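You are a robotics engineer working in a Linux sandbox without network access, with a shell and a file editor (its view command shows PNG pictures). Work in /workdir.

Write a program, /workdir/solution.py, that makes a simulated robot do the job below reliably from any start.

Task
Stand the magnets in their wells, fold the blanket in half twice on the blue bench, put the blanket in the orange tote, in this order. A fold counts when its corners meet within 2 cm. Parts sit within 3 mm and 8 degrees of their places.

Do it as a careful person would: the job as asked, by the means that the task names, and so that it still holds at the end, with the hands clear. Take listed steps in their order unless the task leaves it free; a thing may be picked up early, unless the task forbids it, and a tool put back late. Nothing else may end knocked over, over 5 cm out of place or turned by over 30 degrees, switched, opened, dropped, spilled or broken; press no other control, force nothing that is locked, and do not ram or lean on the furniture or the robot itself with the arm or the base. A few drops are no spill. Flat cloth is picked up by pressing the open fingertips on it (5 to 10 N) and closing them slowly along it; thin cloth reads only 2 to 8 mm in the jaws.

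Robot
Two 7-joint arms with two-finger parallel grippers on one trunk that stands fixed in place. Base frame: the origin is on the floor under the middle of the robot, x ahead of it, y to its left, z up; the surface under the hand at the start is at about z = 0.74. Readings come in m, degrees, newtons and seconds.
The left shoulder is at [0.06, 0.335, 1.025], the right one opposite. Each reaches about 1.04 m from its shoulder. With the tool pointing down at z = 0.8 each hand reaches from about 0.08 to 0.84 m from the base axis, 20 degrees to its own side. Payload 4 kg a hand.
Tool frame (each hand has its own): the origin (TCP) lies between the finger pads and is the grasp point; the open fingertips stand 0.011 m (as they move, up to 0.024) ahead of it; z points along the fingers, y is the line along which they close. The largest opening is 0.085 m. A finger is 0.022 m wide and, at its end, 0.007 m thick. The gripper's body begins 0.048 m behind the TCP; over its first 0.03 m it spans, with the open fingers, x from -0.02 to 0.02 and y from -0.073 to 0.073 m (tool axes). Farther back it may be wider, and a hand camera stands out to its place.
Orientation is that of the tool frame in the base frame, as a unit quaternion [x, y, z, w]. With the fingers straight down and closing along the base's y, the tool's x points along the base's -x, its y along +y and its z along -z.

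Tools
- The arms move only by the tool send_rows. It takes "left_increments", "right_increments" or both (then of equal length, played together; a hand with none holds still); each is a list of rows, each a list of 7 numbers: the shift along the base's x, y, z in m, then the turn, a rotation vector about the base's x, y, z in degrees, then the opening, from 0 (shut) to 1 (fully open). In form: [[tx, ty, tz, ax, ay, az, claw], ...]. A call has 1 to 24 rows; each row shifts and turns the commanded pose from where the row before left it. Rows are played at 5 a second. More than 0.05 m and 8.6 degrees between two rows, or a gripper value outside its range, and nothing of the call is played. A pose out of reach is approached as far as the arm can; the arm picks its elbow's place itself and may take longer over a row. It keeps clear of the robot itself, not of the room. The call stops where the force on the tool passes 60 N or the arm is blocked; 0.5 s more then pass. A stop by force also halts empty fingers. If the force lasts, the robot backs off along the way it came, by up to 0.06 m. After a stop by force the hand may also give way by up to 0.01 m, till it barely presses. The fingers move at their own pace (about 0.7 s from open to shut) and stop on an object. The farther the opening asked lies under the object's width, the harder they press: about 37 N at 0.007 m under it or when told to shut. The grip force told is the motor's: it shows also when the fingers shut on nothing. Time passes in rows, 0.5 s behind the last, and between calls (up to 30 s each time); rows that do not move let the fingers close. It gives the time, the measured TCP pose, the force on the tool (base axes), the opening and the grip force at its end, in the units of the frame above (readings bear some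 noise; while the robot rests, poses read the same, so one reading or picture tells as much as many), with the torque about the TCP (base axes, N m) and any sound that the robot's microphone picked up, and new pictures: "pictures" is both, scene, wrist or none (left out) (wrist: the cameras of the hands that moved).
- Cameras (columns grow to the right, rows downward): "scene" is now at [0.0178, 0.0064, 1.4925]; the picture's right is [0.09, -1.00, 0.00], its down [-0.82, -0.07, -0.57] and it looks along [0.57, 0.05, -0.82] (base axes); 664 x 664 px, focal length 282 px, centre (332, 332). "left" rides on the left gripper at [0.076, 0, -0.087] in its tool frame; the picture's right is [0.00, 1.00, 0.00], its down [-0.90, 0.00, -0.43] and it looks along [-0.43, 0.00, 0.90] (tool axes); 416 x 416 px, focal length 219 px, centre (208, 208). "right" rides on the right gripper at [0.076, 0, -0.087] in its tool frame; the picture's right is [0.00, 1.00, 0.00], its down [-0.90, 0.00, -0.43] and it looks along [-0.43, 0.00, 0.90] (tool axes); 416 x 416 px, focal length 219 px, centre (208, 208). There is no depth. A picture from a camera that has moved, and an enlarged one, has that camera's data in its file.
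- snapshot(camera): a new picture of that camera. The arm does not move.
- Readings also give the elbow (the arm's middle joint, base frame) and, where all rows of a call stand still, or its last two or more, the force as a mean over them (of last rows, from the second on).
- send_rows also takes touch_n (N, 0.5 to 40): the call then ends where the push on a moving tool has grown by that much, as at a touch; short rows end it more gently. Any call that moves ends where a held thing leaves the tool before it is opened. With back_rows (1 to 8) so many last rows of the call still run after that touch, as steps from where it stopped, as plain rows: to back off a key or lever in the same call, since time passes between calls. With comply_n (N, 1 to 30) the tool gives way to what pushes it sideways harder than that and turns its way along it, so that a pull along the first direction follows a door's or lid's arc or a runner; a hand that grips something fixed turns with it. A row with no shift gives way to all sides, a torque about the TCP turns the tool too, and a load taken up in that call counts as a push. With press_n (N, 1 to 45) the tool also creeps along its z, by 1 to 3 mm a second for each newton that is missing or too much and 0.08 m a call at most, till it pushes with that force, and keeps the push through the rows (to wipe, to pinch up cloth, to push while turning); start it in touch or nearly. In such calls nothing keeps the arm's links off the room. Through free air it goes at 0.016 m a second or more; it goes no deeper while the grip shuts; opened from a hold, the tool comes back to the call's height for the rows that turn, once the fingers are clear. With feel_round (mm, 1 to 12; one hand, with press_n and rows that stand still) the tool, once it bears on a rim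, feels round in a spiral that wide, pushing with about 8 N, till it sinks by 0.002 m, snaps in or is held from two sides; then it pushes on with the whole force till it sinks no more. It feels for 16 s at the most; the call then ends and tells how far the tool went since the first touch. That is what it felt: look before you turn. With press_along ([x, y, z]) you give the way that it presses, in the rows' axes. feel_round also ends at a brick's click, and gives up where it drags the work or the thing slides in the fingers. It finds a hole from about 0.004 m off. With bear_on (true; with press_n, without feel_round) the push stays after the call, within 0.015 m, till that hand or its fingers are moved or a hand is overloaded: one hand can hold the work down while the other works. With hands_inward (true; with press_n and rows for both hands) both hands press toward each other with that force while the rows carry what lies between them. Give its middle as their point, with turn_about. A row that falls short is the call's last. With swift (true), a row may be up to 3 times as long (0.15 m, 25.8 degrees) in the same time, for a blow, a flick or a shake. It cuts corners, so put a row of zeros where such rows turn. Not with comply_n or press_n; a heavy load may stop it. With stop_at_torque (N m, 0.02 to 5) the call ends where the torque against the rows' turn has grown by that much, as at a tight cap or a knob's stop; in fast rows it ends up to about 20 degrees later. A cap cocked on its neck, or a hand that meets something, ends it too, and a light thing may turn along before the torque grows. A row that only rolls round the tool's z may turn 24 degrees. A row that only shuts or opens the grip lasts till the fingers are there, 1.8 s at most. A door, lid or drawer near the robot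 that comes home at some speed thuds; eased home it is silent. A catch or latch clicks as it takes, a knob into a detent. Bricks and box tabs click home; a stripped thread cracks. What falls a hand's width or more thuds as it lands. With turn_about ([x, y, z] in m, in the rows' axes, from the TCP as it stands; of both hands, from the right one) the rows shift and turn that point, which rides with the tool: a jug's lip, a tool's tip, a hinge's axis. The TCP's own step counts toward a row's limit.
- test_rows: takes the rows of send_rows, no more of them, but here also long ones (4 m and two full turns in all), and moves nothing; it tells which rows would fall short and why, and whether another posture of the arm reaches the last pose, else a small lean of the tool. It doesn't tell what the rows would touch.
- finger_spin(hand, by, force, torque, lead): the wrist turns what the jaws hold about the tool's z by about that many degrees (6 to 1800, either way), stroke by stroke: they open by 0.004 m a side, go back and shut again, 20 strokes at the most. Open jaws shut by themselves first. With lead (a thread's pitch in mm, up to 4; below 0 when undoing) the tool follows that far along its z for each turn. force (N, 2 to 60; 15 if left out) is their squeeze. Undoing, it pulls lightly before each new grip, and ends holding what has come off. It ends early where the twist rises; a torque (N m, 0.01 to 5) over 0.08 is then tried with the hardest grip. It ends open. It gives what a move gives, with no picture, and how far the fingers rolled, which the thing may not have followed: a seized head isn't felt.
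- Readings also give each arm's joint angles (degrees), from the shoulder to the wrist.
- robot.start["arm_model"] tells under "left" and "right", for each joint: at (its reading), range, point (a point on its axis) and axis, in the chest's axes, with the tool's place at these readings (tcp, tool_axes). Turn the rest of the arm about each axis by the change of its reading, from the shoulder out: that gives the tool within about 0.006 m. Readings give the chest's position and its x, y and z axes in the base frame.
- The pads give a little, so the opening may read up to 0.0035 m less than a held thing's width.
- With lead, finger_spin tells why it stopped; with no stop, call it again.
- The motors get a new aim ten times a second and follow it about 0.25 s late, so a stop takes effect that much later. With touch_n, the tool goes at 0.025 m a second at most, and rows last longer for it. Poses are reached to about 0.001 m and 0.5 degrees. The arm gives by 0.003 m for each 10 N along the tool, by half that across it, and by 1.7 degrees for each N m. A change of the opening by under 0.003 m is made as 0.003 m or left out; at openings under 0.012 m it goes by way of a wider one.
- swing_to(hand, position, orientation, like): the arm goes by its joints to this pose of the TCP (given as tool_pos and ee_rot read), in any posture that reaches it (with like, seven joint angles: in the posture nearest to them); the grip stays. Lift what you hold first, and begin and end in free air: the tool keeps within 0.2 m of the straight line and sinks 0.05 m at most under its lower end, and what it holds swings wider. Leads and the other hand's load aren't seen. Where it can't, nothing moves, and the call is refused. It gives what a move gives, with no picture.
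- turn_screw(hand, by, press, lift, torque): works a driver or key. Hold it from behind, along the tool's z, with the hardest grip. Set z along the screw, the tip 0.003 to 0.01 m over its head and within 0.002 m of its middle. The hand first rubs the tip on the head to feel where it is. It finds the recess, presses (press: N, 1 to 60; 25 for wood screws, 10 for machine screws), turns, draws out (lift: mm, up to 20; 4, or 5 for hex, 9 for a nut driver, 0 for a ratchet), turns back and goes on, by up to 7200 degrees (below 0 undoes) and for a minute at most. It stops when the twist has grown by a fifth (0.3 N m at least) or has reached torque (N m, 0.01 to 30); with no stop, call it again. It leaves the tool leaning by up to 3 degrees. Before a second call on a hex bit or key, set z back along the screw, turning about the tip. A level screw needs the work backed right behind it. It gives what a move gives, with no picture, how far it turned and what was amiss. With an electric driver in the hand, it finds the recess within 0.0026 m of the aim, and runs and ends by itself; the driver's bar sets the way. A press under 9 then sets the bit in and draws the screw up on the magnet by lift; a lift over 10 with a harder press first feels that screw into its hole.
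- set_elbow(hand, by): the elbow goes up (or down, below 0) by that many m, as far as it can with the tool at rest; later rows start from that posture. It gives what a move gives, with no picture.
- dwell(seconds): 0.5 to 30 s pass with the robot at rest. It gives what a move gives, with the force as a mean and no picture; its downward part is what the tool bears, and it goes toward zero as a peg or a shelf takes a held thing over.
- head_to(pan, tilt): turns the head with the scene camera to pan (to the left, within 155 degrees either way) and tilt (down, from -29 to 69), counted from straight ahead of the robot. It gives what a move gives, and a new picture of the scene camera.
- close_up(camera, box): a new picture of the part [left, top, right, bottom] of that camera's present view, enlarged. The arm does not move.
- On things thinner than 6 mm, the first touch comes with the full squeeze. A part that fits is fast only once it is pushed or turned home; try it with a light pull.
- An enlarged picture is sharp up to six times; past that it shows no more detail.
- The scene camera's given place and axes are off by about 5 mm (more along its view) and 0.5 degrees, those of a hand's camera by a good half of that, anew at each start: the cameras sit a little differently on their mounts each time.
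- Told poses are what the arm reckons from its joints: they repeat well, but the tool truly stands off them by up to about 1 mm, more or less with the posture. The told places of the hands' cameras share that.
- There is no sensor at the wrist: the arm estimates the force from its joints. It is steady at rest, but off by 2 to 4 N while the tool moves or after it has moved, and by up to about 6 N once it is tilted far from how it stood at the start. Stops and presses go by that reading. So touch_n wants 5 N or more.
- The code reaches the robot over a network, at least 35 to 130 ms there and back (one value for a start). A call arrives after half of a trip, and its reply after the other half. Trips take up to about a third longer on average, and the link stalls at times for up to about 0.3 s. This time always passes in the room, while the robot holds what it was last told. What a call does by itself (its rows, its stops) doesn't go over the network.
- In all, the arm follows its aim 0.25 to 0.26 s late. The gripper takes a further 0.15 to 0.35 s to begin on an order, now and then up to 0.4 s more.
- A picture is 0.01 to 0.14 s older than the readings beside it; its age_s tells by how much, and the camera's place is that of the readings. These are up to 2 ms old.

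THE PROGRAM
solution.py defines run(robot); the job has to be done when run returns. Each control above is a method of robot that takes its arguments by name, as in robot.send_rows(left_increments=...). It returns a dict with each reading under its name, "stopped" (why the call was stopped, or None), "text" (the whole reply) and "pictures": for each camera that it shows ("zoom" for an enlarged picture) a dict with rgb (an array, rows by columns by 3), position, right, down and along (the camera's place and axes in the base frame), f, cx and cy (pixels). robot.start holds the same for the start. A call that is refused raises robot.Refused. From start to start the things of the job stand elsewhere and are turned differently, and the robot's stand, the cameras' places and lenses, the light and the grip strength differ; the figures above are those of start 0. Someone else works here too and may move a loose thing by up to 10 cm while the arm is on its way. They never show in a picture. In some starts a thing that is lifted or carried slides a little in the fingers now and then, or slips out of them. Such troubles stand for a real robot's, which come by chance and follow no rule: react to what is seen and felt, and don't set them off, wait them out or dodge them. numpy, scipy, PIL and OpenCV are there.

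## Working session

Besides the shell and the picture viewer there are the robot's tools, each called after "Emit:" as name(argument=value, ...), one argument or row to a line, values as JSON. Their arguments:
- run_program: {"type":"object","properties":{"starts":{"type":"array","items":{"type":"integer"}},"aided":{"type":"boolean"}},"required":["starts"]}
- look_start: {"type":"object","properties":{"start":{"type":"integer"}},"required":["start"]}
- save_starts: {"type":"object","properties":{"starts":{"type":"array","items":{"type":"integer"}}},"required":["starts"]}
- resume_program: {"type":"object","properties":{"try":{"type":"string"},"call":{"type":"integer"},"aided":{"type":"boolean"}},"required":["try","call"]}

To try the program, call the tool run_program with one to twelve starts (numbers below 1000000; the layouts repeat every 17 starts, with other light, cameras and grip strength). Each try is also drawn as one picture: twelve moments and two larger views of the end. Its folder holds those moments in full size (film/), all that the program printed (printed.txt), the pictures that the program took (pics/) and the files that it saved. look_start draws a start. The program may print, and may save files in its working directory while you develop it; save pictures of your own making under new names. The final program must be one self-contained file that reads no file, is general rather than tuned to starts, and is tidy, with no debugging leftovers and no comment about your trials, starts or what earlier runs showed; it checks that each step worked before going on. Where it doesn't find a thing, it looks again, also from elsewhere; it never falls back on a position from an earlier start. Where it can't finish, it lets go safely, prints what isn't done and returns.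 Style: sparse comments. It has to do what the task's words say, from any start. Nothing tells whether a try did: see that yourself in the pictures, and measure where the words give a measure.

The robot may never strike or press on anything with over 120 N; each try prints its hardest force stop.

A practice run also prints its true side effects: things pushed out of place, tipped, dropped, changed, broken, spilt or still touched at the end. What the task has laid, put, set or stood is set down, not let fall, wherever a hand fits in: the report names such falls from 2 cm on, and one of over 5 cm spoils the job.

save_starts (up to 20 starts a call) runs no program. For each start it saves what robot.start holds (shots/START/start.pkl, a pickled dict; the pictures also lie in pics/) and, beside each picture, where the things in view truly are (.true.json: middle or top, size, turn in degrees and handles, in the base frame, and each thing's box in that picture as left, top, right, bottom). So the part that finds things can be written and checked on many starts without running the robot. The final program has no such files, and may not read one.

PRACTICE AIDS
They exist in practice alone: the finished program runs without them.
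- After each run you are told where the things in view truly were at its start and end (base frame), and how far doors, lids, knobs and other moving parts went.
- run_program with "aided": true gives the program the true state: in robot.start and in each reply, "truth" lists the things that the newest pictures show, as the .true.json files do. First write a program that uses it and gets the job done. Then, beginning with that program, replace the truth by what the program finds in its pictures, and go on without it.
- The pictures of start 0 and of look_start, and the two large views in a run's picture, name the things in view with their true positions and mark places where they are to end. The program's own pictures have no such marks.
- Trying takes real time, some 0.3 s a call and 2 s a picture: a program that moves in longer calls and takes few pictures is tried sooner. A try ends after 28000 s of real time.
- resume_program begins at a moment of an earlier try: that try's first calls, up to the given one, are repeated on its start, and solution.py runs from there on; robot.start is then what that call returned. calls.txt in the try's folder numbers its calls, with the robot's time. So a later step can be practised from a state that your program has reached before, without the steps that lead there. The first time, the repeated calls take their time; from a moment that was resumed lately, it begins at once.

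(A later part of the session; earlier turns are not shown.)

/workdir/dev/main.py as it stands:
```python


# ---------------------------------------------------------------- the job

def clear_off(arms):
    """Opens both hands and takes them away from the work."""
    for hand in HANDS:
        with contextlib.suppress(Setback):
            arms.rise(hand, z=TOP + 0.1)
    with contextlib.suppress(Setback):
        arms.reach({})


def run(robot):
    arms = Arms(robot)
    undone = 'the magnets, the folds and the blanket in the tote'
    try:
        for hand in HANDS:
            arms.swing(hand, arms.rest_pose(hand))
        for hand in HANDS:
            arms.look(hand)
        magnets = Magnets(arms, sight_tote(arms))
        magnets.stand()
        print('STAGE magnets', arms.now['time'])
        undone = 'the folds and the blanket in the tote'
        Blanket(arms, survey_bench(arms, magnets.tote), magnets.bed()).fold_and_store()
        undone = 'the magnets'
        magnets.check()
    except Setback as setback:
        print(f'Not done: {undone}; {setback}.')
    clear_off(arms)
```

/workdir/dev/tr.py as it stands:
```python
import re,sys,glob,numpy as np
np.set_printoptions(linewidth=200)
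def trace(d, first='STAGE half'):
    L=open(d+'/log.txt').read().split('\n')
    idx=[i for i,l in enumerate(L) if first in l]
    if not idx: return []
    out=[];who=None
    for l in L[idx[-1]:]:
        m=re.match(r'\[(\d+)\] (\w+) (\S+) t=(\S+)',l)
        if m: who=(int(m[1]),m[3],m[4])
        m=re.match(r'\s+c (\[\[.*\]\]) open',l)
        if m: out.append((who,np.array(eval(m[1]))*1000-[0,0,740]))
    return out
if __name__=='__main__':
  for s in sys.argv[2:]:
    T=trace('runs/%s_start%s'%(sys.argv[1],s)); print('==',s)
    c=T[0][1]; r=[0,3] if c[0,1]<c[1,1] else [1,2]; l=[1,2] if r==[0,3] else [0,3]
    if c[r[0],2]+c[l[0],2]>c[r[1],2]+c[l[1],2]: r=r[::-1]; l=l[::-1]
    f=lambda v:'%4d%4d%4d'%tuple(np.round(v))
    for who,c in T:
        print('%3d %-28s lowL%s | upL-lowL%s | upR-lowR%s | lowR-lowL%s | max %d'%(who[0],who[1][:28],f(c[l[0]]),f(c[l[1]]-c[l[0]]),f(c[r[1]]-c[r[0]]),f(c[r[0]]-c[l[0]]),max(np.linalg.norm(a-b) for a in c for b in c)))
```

```bash
cd /workdir; wc -l dev/core.py dev/room.py dev/magnets.py dev/cloth.py dev/main.py; python3 dev/tr.py 090 86 87 88 91 92 100
```

```text
  555 dev/core.py
  152 dev/room.py
  266 dev/magnets.py
  940 dev/cloth.py
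   31 dev/main.py
 1944 total
== 86
213 stroke<gather<take_side<fold lowL 423 366   1 | upL-lowL  -4  -4   0 | upR-lowR  -1  -1   1 | lowR-lowL   1-358   0 | max 359
214 lift<take_side<fold_again<fo lowL 423 365   1 | upL-lowL  -4  -3   0 | upR-lowR  -1  -2   1 | lowR-lowL   2-357   0 | max 359
215 lift<take_side<fold_again<fo lowL 423 365   1 | upL-lowL  -4  -3   0 | upR-lowR  -1  -2   2 | lowR-lowL   1-357   0 | max 359
216 take_side<fold_again<fold_an lowL 434 363   1 | upL-lowL  -4  -3   0 | upR-lowR  -1  -1   2 | lowR-lowL -31-356   0 | max 358
220 take_side<fold_again<fold_an lowL 435 364   1 | upL-lowL  -4  -3   0 | upR-lowR  -1  -1   1 | lowR-lowL -47-352   0 | max 356
221 take_side<fold_again<fold_an lowL 437 366   1 | upL-lowL  -4  -3   0 | upR-lowR   1  -4   6 | lowR-lowL -56-343  16 | max 352
222 take_side<fold_again<fold_an lowL 437 366   1 | upL-lowL  -4  -3   0 | upR-lowR   2   0  11 | lowR-lowL -56-342  19 | max 347
223 through<turn_over<fold_again lowL 396 263   1 | upL-lowL  -4  -4   0 | upR-lowR -10  23   1 | lowR-lowL   0-175 107 | max 205
224 through<turn_over<fold_again lowL 396 263   1 | upL-lowL  -4  -4   0 | upR-lowR  -7  21   4 | lowR-lowL -11 -80  56 | max 98
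225 through<turn_over<fold_again lowL 398 270   1 | upL-lowL  -3  -3   0 | upR-lowR -11  27   3 | lowR-lowL  -8 -57  26 | max 63
226 grip<sweep_off<turn_over<fol lowL 398 270   1 | upL-lowL  -3  -3   0 | upR-lowR -11  26   3 | lowR-lowL  -8 -57  26 | max 63
228 brush<turn_over<fold_again<f lowL 399 273   1 | upL-lowL  -5  -3   1 | upR-lowR   6  22  -9 | lowR-lowL -23 -26  14 | max 37
238 stroke<gather<take_packet<pu lowL 407 268   1 | upL-lowL  -4  -3   1 | upR-lowR   5  23 -10 | lowR-lowL -22 -28  15 | max 38
239 lift<take_packet<put_away<fo lowL 412 266   1 | upL-lowL  -4  -3   1 | upR-lowR   4  24 -10 | lowR-lowL -21 -29  15 | max 38
240 lift<take_packet<put_away<fo lowL 408 265   1 | upL-lowL  -4  -3   1 | upR-lowR   4  23 -10 | lowR-lowL -20 -29  15 | max 38
241 take_packet<put_away<fold_an lowL 408 265   1 | upL-lowL  -4  -3   1 | upR-lowR   3  23  -9 | lowR-lowL -20 -29  14 | max 37
242 take_packet<put_away<fold_an lowL 408 269   1 | upL-lowL  -4  -3   1 | upR-lowR   4  22  -9 | lowR-lowL -21 -27  14 | max 36
243 take_packet<put_away<fold_an lowL 408 265   1 | upL-lowL  -4  -3   1 | upR-lowR   3  25  -7 | lowR-lowL -16 -33  13 | max 38
244 grip<take_packet<put_away<fo lowL 408 265   1 | upL-lowL  -4  -3   1 | upR-lowR   3  24  -9 | lowR-lowL -16 -32  14 | max 38
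246 put_away<fold_and_store      lowL 441-156  12 | upL-lowL  -2  -2   0 | upR-lowR   0  24  -7 | lowR-lowL  -8 -47   7 | max 48
247 put_away<fold_and_store      lowL 444-164   5 | upL-lowL  -4  -3   1 | upR-lowR   2  23  -9 | lowR-lowL -12 -47  13 | max 50
248 put_away<fold_and_store      lowL 443-167   5 | upL-lowL  -3  -3   1 | upR-lowR   2  24  -9 | lowR-lowL -11 -47  13 | max 49
249 put_away<fold_and_store      lowL 444-167   5 | upL-lowL  -4  -3   1 | upR-lowR   2  24  -8 | lowR-lowL -12 -47  13 | max 50
== 87
157 stroke<gather<take_side<fold lowL 449 564   1 | upL-lowL   0   1   1 | upR-lowR  -3  -1   1 | lowR-lowL  12-355   0 | max 357
158 lift<take_side<fold_again<fo lowL 450 562   1 | upL-lowL   0   1   1 | upR-lowR  -3  -1   1 | lowR-lowL  15-354   0 | max 356
159 lift<take_side<fold_again<fo lowL 450 562   1 | upL-lowL   0   1   1 | upR-lowR  -3  -2   1 | lowR-lowL  17-353   0 | max 356
160 take_side<fold_again<fold_an lowL 466 554   1 | upL-lowL   0   0   1 | upR-lowR  -4  -2   1 | lowR-lowL  -8-351   0 | max 353
162 take_side<fold_again<fold_an lowL 466 554   1 | upL-lowL   1   0   1 | upR-lowR  -4  -2   1 | lowR-lowL  -8-351   0 | max 353
164 take_side<fold_again<fold_an lowL 466 554   1 | upL-lowL   0   0   1 | upR-lowR  -4  -1   2 | lowR-lowL -15-352   0 | max 353
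165 take_side<fold_again<fold_an lowL 466 554   1 | upL-lowL   0   0   1 | upR-lowR   0  -1   3 | lowR-lowL -20-338  30 | max 341
166 take_side<fold_again<fold_an lowL 466 554   1 | upL-lowL   0   0   1 | upR-lowR  -1  -1   2 | lowR-lowL -19-340  28 | max 342
167 through<turn_over<fold_again lowL 434 308   1 | upL-lowL   0   0   1 | upR-lowR  -1   1   0 | lowR-lowL  -5-155 113 | max 191
168 through<turn_over<fold_again lowL 434 308   1 | upL-lowL   0   0   1 | upR-lowR  -1   1   0 | lowR-lowL   0 -69  72 | max 99
169 through<turn_over<fold_again lowL 448 329   3 | upL-lowL   2   0   5 | upR-lowR  -1   1   1 | lowR-lowL -13 -58  34 | max 68
170 grip<sweep_off<turn_over<fol lowL 443 331   3 | upL-lowL   1  -1   2 | upR-lowR  -1   0   1 | lowR-lowL -11 -58  33 | max 68
171 sweep_off<turn_over<fold_aga lowL 437 328   7 | upL-lowL   3   0   9 | upR-lowR  -1   1   1 | lowR-lowL  -5 -56  29 | max 63
172 brush<turn_over<fold_again<f lowL 436 334   1 | upL-lowL   0   0   2 | upR-lowR   2   6   5 | lowR-lowL  -4 -32  40 | max 52
173 brush<turn_over<fold_again<f lowL 436 349   1 | upL-lowL   0   1   2 | upR-lowR   5   5  -5 | lowR-lowL -16  -5  20 | max 26
180 gather<take_packet<put_away< lowL 437 349   1 | upL-lowL  -1   0   2 | upR-lowR   3   6  -5 | lowR-lowL -16  -7  20 | max 26
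181 stroke<gather<take_packet<pu lowL 437 349   1 | upL-lowL  -1   0   2 | upR-lowR   3   6  -5 | lowR-lowL -16  -8  21 | max 27
182 stroke<gather<take_packet<pu lowL 440 347   1 | upL-lowL  -1   0   2 | upR-lowR   2  10  -5 | lowR-lowL -16 -12  17 | max 26
183 lift<take_packet<put_away<fo lowL 437 346   1 | upL-lowL  -1   0   2 | upR-lowR   2   9  -5 | lowR-lowL -15 -12  17 | max 25
184 lift<take_packet<put_away<fo lowL 436 345   1 | upL-lowL  -1   1   2 | upR-lowR   2  10  -6 | lowR-lowL -15 -12  17 | max 25
185 take_packet<put_away<fold_an lowL 438 345   1 | upL-lowL  -1   1   2 | upR-lowR   3  10  -4 | lowR-lowL -15 -10  15 | max 23
186 take_packet<put_away<fold_an lowL 438 346   1 | upL-lowL  -1   0   2 | upR-lowR   3  10  -5 | lowR-lowL -15 -11  15 | max 23
187 take_packet<put_away<fold_an lowL 439 343   1 | upL-lowL  -1   0   2 | upR-lowR   2  10  -3 | lowR-lowL -13  -8  10 | max 18
188 grip<take_packet<put_away<fo lowL 438 343   1 | upL-lowL   0   1   2 | upR-lowR   3  10  -3 | lowR-lowL -13  -8  10 | max 18
190 put_away<fold_and_store      lowL 542  19   5 | upL-lowL   0   1   2 | upR-lowR   3  11  -1 | lowR-lowL -10  -9   5 | max 14
191 put_away<fold_and_store      lowL 542  19   5 | upL-lowL   0   1   2 | upR-lowR   3  10  -1 | lowR-lowL -10  -8   6 | max 14
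192 put_away<fold_and_store      lowL 543  20   5 | upL-lowL  -1   1   2 | upR-lowR   4  11  -1 | lowR-lowL -11  -9   6 | max 15
== 88
205 stroke<gather<take_side<fold lowL 448 474   1 | upL-lowL   0   4   1 | upR-lowR  -8  12   2 | lowR-lowL   5-357   0 | max 361
206 stroke<gather<take_side<fold lowL 453 472   1 | upL-lowL   0   4   1 | upR-lowR  -8  12   2 | lowR-lowL   0-356   0 | max 360
207 stroke<gather<take_side<fold lowL 462 466   1 | upL-lowL   0   5   1 | upR-lowR  -7  10   2 | lowR-lowL   3-357   0 | max 362
208 lift<take_side<fold_again<fo lowL 462 466   1 | upL-lowL   0   5   1 | upR-lowR  -6  10   2 | lowR-lowL   3-357   0 | max 362
209 lift<take_side<fold_again<fo lowL 462 466   1 | upL-lowL   0   5   1 | upR-lowR  -4   9   2 | lowR-lowL   4-357   0 | max 362
210 take_side<fold_again<fold_an lowL 484 457   1 | upL-lowL   1   4   1 | upR-lowR  -4   9   2 | lowR-lowL -13-350   0 | max 354
213 take_side<fold_again<fold_an lowL 485 457   1 | upL-lowL   0   4   1 | upR-lowR  -4   8   2 | lowR-lowL  -7-345   0 | max 349
214 take_side<fold_again<fold_an lowL 485 457   1 | upL-lowL   0   4   1 | upR-lowR  -3   9   2 | lowR-lowL -26-348   0 | max 352
215 take_side<fold_again<fold_an lowL 485 457   1 | upL-lowL   0   4   1 | upR-lowR  -6  10   3 | lowR-lowL -29-342  18 | max 347
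216 take_side<fold_again<fold_an lowL 485 457   1 | upL-lowL   0   4   1 | upR-lowR -10  16  17 | lowR-lowL -23-344  13 | max 348
217 through<turn_over<fold_again lowL 465 242   1 | upL-lowL   0   4   1 | upR-lowR  -3  18  -4 | lowR-lowL -35-167 112 | max 206
218 through<turn_over<fold_again lowL 465 242   1 | upL-lowL   0   4   1 | upR-lowR   2  16   1 | lowR-lowL -18 -71  57 | max 95
219 through<turn_over<fold_again lowL 467 246   1 | upL-lowL   0   5   2 | upR-lowR  -1  20   3 | lowR-lowL -12 -48  25 | max 59
220 grip<sweep_off<turn_over<fol lowL 457 248   1 | upL-lowL   0   5   2 | upR-lowR -16  19   5 | lowR-lowL   2 -51  22 | max 59
221 sweep_off<turn_over<fold_aga lowL 457 249   1 | upL-lowL   0   4   2 | upR-lowR -17  19   5 | lowR-lowL   3 -52  22 | max 59
222 brush<turn_over<fold_again<f lowL 457 253   1 | upL-lowL   0   5   1 | upR-lowR -12  13   9 | lowR-lowL   3 -47  23 | max 56
223 brush<turn_over<fold_again<f lowL 447 265   1 | upL-lowL   0   4   2 | upR-lowR -24  13 -11 | lowR-lowL  17   4  30 | max 34
224 rise<turn_over<fold_again<fo lowL 447 265   1 | upL-lowL   0   4   2 | upR-lowR -24  13 -12 | lowR-lowL  17   4  30 | max 34
234 stroke<gather<take_packet<pu lowL 447 265   1 | upL-lowL   0   4   2 | upR-lowR -27  13  -5 | lowR-lowL  20   1  29 | max 35
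235 stroke<gather<take_packet<pu lowL 443 259   1 | upL-lowL  -1   5   2 | upR-lowR -28  10  -5 | lowR-lowL  20   3  29 | max 35
236 lift<take_packet<put_away<fo lowL 442 259   1 | upL-lowL  -1   5   1 | upR-lowR -30  10  -3 | lowR-lowL  22   1  30 | max 37
237 lift<take_packet<put_away<fo lowL 440 258   1 | upL-lowL  -1   5   1 | upR-lowR -30  11  -1 | lowR-lowL  25  -1  31 | max 40
238 take_packet<put_away<fold_an lowL 440 257   1 | upL-lowL  -1   5   1 | upR-lowR -29  18  -5 | lowR-lowL  26  -5  34 | max 43
239 take_packet<put_away<fold_an lowL 441 260   1 | upL-lowL  -1   5   1 | upR-lowR -29  19  -5 | lowR-lowL  27  -5  34 | max 44
240 take_packet<put_away<fold_an lowL 444 268   1 | upL-lowL  -1   4   1 | upR-lowR -29  17   0 | lowR-lowL  36  -9  35 | max 51
241 grip<take_packet<put_away<fo lowL 443 268   1 | upL-lowL   0   4   1 | upR-lowR -30  12   1 | lowR-lowL  38  -8  36 | max 53
243 put_away<fold_and_store      lowL 532 -67   5 | upL-lowL   0   1   2 | upR-lowR -25   5 -20 | lowR-lowL  31   7  21 | max 38
== 91
184 stroke<gather<take_side<fold lowL 423 568   1 | upL-lowL   2  -5   3 | upR-lowR  -5  -1   2 | lowR-lowL  10-358   0 | max 359
185 stroke<gather<take_side<fold lowL 426 565   1 | upL-lowL   2  -4   3 | upR-lowR  -4  -2   2 | lowR-lowL  15-357   0 | max 359
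187 lift<take_side<fold_again<fo lowL 426 565   1 | upL-lowL   2  -4   3 | upR-lowR  -3  -2   2 | lowR-lowL  15-357   0 | max 359
188 take_side<fold_again<fold_an lowL 443 558   1 | upL-lowL   1  -5   3 | upR-lowR  -4  -2   2 | lowR-lowL -13-357   0 | max 359
191 take_side<fold_again<fold_an lowL 443 558   1 | upL-lowL   2  -5   3 | upR-lowR  -1   0   1 | lowR-lowL   3-355   0 | max 355
192 take_side<fold_again<fold_an lowL 443 558   1 | upL-lowL   2  -5   3 | upR-lowR  -2   0   1 | lowR-lowL -12-356   0 | max 356
193 take_side<fold_again<fold_an lowL 443 558   1 | upL-lowL   2  -5   3 | upR-lowR  16   0   0 | lowR-lowL -29-344  30 | max 346
194 take_side<fold_again<fold_an lowL 443 558   1 | upL-lowL   2  -5   3 | upR-lowR   3  -1   2 | lowR-lowL -26-347  27 | max 349
195 through<turn_over<fold_again lowL 413 305   1 | upL-lowL   3  -5   3 | upR-lowR   2   1   2 | lowR-lowL   8-156 115 | max 194
196 through<turn_over<fold_again lowL 413 305   1 | upL-lowL   3  -5   3 | upR-lowR   3   0   1 | lowR-lowL   2 -69  69 | max 98
197 through<turn_over<fold_again lowL 425 335   1 | upL-lowL   2  -5  12 | upR-lowR   2   0   2 | lowR-lowL -10 -66  34 | max 75
198 grip<sweep_off<turn_over<fol lowL 425 335   1 | upL-lowL   2  -5  11 | upR-lowR   3   0   2 | lowR-lowL -11 -66  34 | max 75
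199 sweep_off<turn_over<fold_aga lowL 425 335   2 | upL-lowL   1  -5  10 | upR-lowR   3   0   2 | lowR-lowL -11 -66  33 | max 75
200 brush<turn_over<fold_again<f lowL 425 341   1 | upL-lowL   1  -4   6 | upR-lowR   6   6   1 | lowR-lowL  -5 -65  41 | max 77
201 brush<turn_over<fold_again<f lowL 423 359   1 | upL-lowL   0  -4   4 | upR-lowR  23  81  -2 | lowR-lowL -18 -82  15 | max 85
209 stroke<gather<take_packet<pu lowL 423 359   1 | upL-lowL   0  -4   4 | upR-lowR  24  81  -2 | lowR-lowL -18 -82  15 | max 85
210 stroke<gather<take_packet<pu lowL 432 349   1 | upL-lowL   0  -3   2 | upR-lowR  15  85  -4 | lowR-lowL -13 -86  15 | max 88
211 lift<take_packet<put_away<fo lowL 432 348   1 | upL-lowL   0  -4   2 | upR-lowR  13  85  -4 | lowR-lowL -11 -87  15 | max 88
212 lift<take_packet<put_away<fo lowL 430 347   1 | upL-lowL   0  -4   2 | upR-lowR  13  85  -4 | lowR-lowL  -8 -87  15 | max 88
213 take_packet<put_away<fold_an lowL 430 347   1 | upL-lowL   0  -3   2 | upR-lowR  14  85  -6 | lowR-lowL  -8 -86  16 | max 87
214 take_packet<put_away<fold_an lowL 430 348   1 | upL-lowL   1  -3   2 | upR-lowR  14  86  -8 | lowR-lowL  -8 -87  18 | max 89
215 take_packet<put_away<fold_an lowL 431 349   1 | upL-lowL   1  -4   4 | upR-lowR  24  82  -8 | lowR-lowL -12 -86  19 | max 88
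216 grip<take_packet<put_away<fo lowL 430 349   1 | upL-lowL   1  -4   4 | upR-lowR  23  82  -8 | lowR-lowL -12 -86  19 | max 88
218 put_away<fold_and_store      lowL 549  25   5 | upL-lowL   3 -10   5 | upR-lowR   6  86  -7 | lowR-lowL   6 -96  17 | max 97
219 put_away<fold_and_store      lowL 548  21   6 | upL-lowL   3  -9   3 | upR-lowR   7  85  -8 | lowR-lowL   6 -95  17 | max 96
220 put_away<fold_and_store      lowL 545  22   5 | upL-lowL   3  -9   5 | upR-lowR   6  85  -8 | lowR-lowL   7 -95  18 | max 96
221 put_away<fold_and_store      lowL 545  23   6 | upL-lowL   3  -9   4 | upR-lowR   8  86  -7 | lowR-lowL   5 -95  16 | max 96
== 92
192 stroke<gather<take_side<fold lowL 413 185   1 | upL-lowL  -3  -5   1 | upR-lowR   1  -5   0 | lowR-lowL -11-355   1 | max 360
193 stroke<gather<take_side<fold lowL 418 181   1 | upL-lowL  -3  -5   1 | upR-lowR   2  -5   1 | lowR-lowL  -5-358   0 | max 363
194 lift<take_side<fold_again<fo lowL 429 175   1 | upL-lowL  -3  -5   1 | upR-lowR   2  -5   1 | lowR-lowL  -9-357   0 | max 362
195 lift<take_side<fold_again<fo lowL 429 175   1 | upL-lowL  -3  -4   1 | upR-lowR   2  -5   1 | lowR-lowL  -9-357   0 | max 362
196 take_side<fold_again<fold_an lowL 439 172   1 | upL-lowL  -4  -4   1 | upR-lowR   1  -5   1 | lowR-lowL -39-355   1 | max 362
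200 take_side<fold_again<fold_an lowL 439 172   1 | upL-lowL  -3  -4   1 | upR-lowR   1  -5   2 | lowR-lowL -45-354   2 | max 361
201 take_side<fold_again<fold_an lowL 440 173   1 | upL-lowL  -4  -4   1 | upR-lowR   9 -10   7 | lowR-lowL -53-340  26 | max 354
202 take_side<fold_again<fold_an lowL 440 173   1 | upL-lowL  -4  -4   1 | upR-lowR   8  -7   8 | lowR-lowL -51-345  22 | max 355
203 through<turn_over<fold_again lowL 440 173   1 | upL-lowL  -4  -4   1 | upR-lowR   5   1  10 | lowR-lowL -47-133 109 | max 182
204 through<turn_over<fold_again lowL 440 173   1 | upL-lowL  -4  -4   1 | upR-lowR   6   0  10 | lowR-lowL -20 -64  60 | max 95
205 through<turn_over<fold_again lowL 440 172   3 | upL-lowL  -5  -3   0 | upR-lowR   7   0   9 | lowR-lowL -14 -31  25 | max 46
206 grip<sweep_off<turn_over<fol lowL 440 172   3 | upL-lowL  -5  -3   0 | upR-lowR   8   0   9 | lowR-lowL -15 -32  25 | max 47
208 brush<turn_over<fold_again<f lowL 440 173   2 | upL-lowL  -5  -4   0 | upR-lowR  10  17   5 | lowR-lowL -12 -13   3 | max 20
217 stroke<gather<take_packet<pu lowL 440 173   2 | upL-lowL  -5  -4   1 | upR-lowR  10  18   5 | lowR-lowL -12 -14   3 | max 21
218 stroke<gather<take_packet<pu lowL 444 167   2 | upL-lowL  -5  -4   0 | upR-lowR  11  20   6 | lowR-lowL -12 -16   1 | max 23
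219 lift<take_packet<put_away<fo lowL 442 166   2 | upL-lowL  -4  -4   0 | upR-lowR  10  21   6 | lowR-lowL -11 -16   1 | max 24
220 lift<take_packet<put_away<fo lowL 440 166   2 | upL-lowL  -4  -4   0 | upR-lowR  10  21   6 | lowR-lowL -11 -16   1 | max 24
221 take_packet<put_away<fold_an lowL 441 167   1 | upL-lowL  -4  -4   1 | upR-lowR  10  21   6 | lowR-lowL -11 -16   2 | max 24
222 take_packet<put_away<fold_an lowL 442 168   1 | upL-lowL  -5  -4   1 | upR-lowR  11  20   6 | lowR-lowL -12 -15   2 | max 23
223 take_packet<put_away<fold_an lowL 442 167   1 | upL-lowL  -4  -4   1 | upR-lowR  10  21   4 | lowR-lowL -11 -15   3 | max 23
224 grip<take_packet<put_away<fo lowL 442 167   1 | upL-lowL  -4  -4   1 | upR-lowR  10  21   5 | lowR-lowL -11 -15   2 | max 23
225 take_packet<put_away<fold_an lowL 442 167   1 | upL-lowL  -4  -4   1 | upR-lowR  10  21   4 | lowR-lowL -11 -15   3 | max 23
226 put_away<fold_and_store      lowL 440-280   1 | upL-lowL  -5  -5   1 | upR-lowR   8  25   3 | lowR-lowL  -9 -21   3 | max 26
227 put_away<fold_and_store      lowL 442-360   7 | upL-lowL  -5 -10   0 | upR-lowR  10  24   6 | lowR-lowL -11 -28   0 | max 30
228 put_away<fold_and_store      lowL 443-360   7 | upL-lowL  -6 -10   0 | upR-lowR   9  24   7 | lowR-lowL -11 -28   1 | max 30
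== 100
148 stroke<gather<take_side<fold lowL 442 360   1 | upL-lowL   1  -4   2 | upR-lowR  -5  -5   1 | lowR-lowL  13-354   0 | max 359
149 lift<take_side<fold_again<fo lowL 444 357   1 | upL-lowL   1  -3   2 | upR-lowR  -3  -5   2 | lowR-lowL  19-355   0 | max 360
150 lift<take_side<fold_again<fo lowL 446 357   1 | upL-lowL   1  -4   2 | upR-lowR  -4  -5   2 | lowR-lowL  17-355   0 | max 360
151 take_side<fold_again<fold_an lowL 465 355   1 | upL-lowL   0  -4   2 | upR-lowR  -5  -5   2 | lowR-lowL -11-355   0 | max 360
155 take_side<fold_again<fold_an lowL 465 355   1 | upL-lowL   0  -4   2 | upR-lowR  -3  -5   5 | lowR-lowL -27-354   0 | max 360
156 take_side<fold_again<fold_an lowL 465 356   1 | upL-lowL   1  -4   2 | upR-lowR   5  -8  11 | lowR-lowL -38-345  20 | max 355
157 take_side<fold_again<fold_an lowL 465 356   1 | upL-lowL   1  -4   2 | upR-lowR   3  -5  13 | lowR-lowL -36-346  20 | max 354
158 through<turn_over<fold_again lowL 426 252   1 | upL-lowL   0  -4   2 | upR-lowR   1   4  11 | lowR-lowL -12-159 106 | max 194
159 through<turn_over<fold_again lowL 426 252   1 | upL-lowL   0  -4   2 | upR-lowR   1   3  11 | lowR-lowL -15 -65  56 | max 92
160 through<turn_over<fold_again lowL 433 261   1 | upL-lowL   0  -5   2 | upR-lowR   3  -3   9 | lowR-lowL -20 -44  24 | max 59
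161 grip<sweep_off<turn_over<fol lowL 432 261   1 | upL-lowL   0  -5   2 | upR-lowR   3  -2   9 | lowR-lowL -20 -44  24 | max 59
162 sweep_off<turn_over<fold_aga lowL 432 261   1 | upL-lowL   0  -5   2 | upR-lowR   3  -1   9 | lowR-lowL -20 -45  24 | max 59
163 brush<turn_over<fold_again<f lowL 431 264   1 | upL-lowL   0  -4   2 | upR-lowR   4  12  -3 | lowR-lowL -16 -17   7 | max 24
164 brush<turn_over<fold_again<f lowL 432 268   1 | upL-lowL   0  -4   2 | upR-lowR   4  10  -2 | lowR-lowL -17 -14   5 | max 22
171 gather<take_packet<put_away< lowL 432 268   1 | upL-lowL   0  -5   2 | upR-lowR   4  10  -2 | lowR-lowL -17 -14   5 | max 22
172 stroke<gather<take_packet<pu lowL 432 268   1 | upL-lowL   0  -5   2 | upR-lowR   4  10  -2 | lowR-lowL -17 -15   5 | max 23
173 stroke<gather<take_packet<pu lowL 435 265   1 | upL-lowL   0  -5   2 | upR-lowR   5  12  -1 | lowR-lowL -17 -18   5 | max 25
174 lift<take_packet<put_away<fo lowL 434 263   1 | upL-lowL  -1  -5   2 | upR-lowR   4  12  -1 | lowR-lowL -17 -18   5 | max 25
175 lift<take_packet<put_away<fo lowL 432 263   1 | upL-lowL   0  -5   2 | upR-lowR   4  13  -1 | lowR-lowL -16 -19   5 | max 25
176 take_packet<put_away<fold_an lowL 435 262   1 | upL-lowL   0  -5   2 | upR-lowR   4  13  -1 | lowR-lowL -16 -19   5 | max 25
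177 take_packet<put_away<fold_an lowL 435 265   1 | upL-lowL   0  -5   2 | upR-lowR   4  12  -1 | lowR-lowL -16 -17   5 | max 23
178 take_packet<put_away<fold_an lowL 439 264   1 | upL-lowL  -1  -5   2 | upR-lowR   3  15  -1 | lowR-lowL -15 -24   5 | max 28
179 grip<take_packet<put_away<fo lowL 438 264   1 | upL-lowL   0  -5   2 | upR-lowR   4  15  -1 | lowR-lowL -15 -24   5 | max 28
181 put_away<fold_and_store      lowL 535-125  12 | upL-lowL  -1  -6  17 | upR-lowR   4  13   3 | lowR-lowL  -7 -34  26 | max 43
182 put_away<fold_and_store      lowL 535-159   5 | upL-lowL  -1 -12   2 | upR-lowR   3  12  -2 | lowR-lowL  -9 -43   5 | max 44
183 put_away<fold_and_store      lowL 535-162   5 | upL-lowL  -1 -12   2 | upR-lowR   4  13  -2 | lowR-lowL -10 -43   5 | max 44
184 put_away<fold_and_store      lowL 536-160   5 | upL-lowL  -2 -12   2 | upR-lowR   5  11  -2 | lowR-lowL -11 -41   5 | max 42
```

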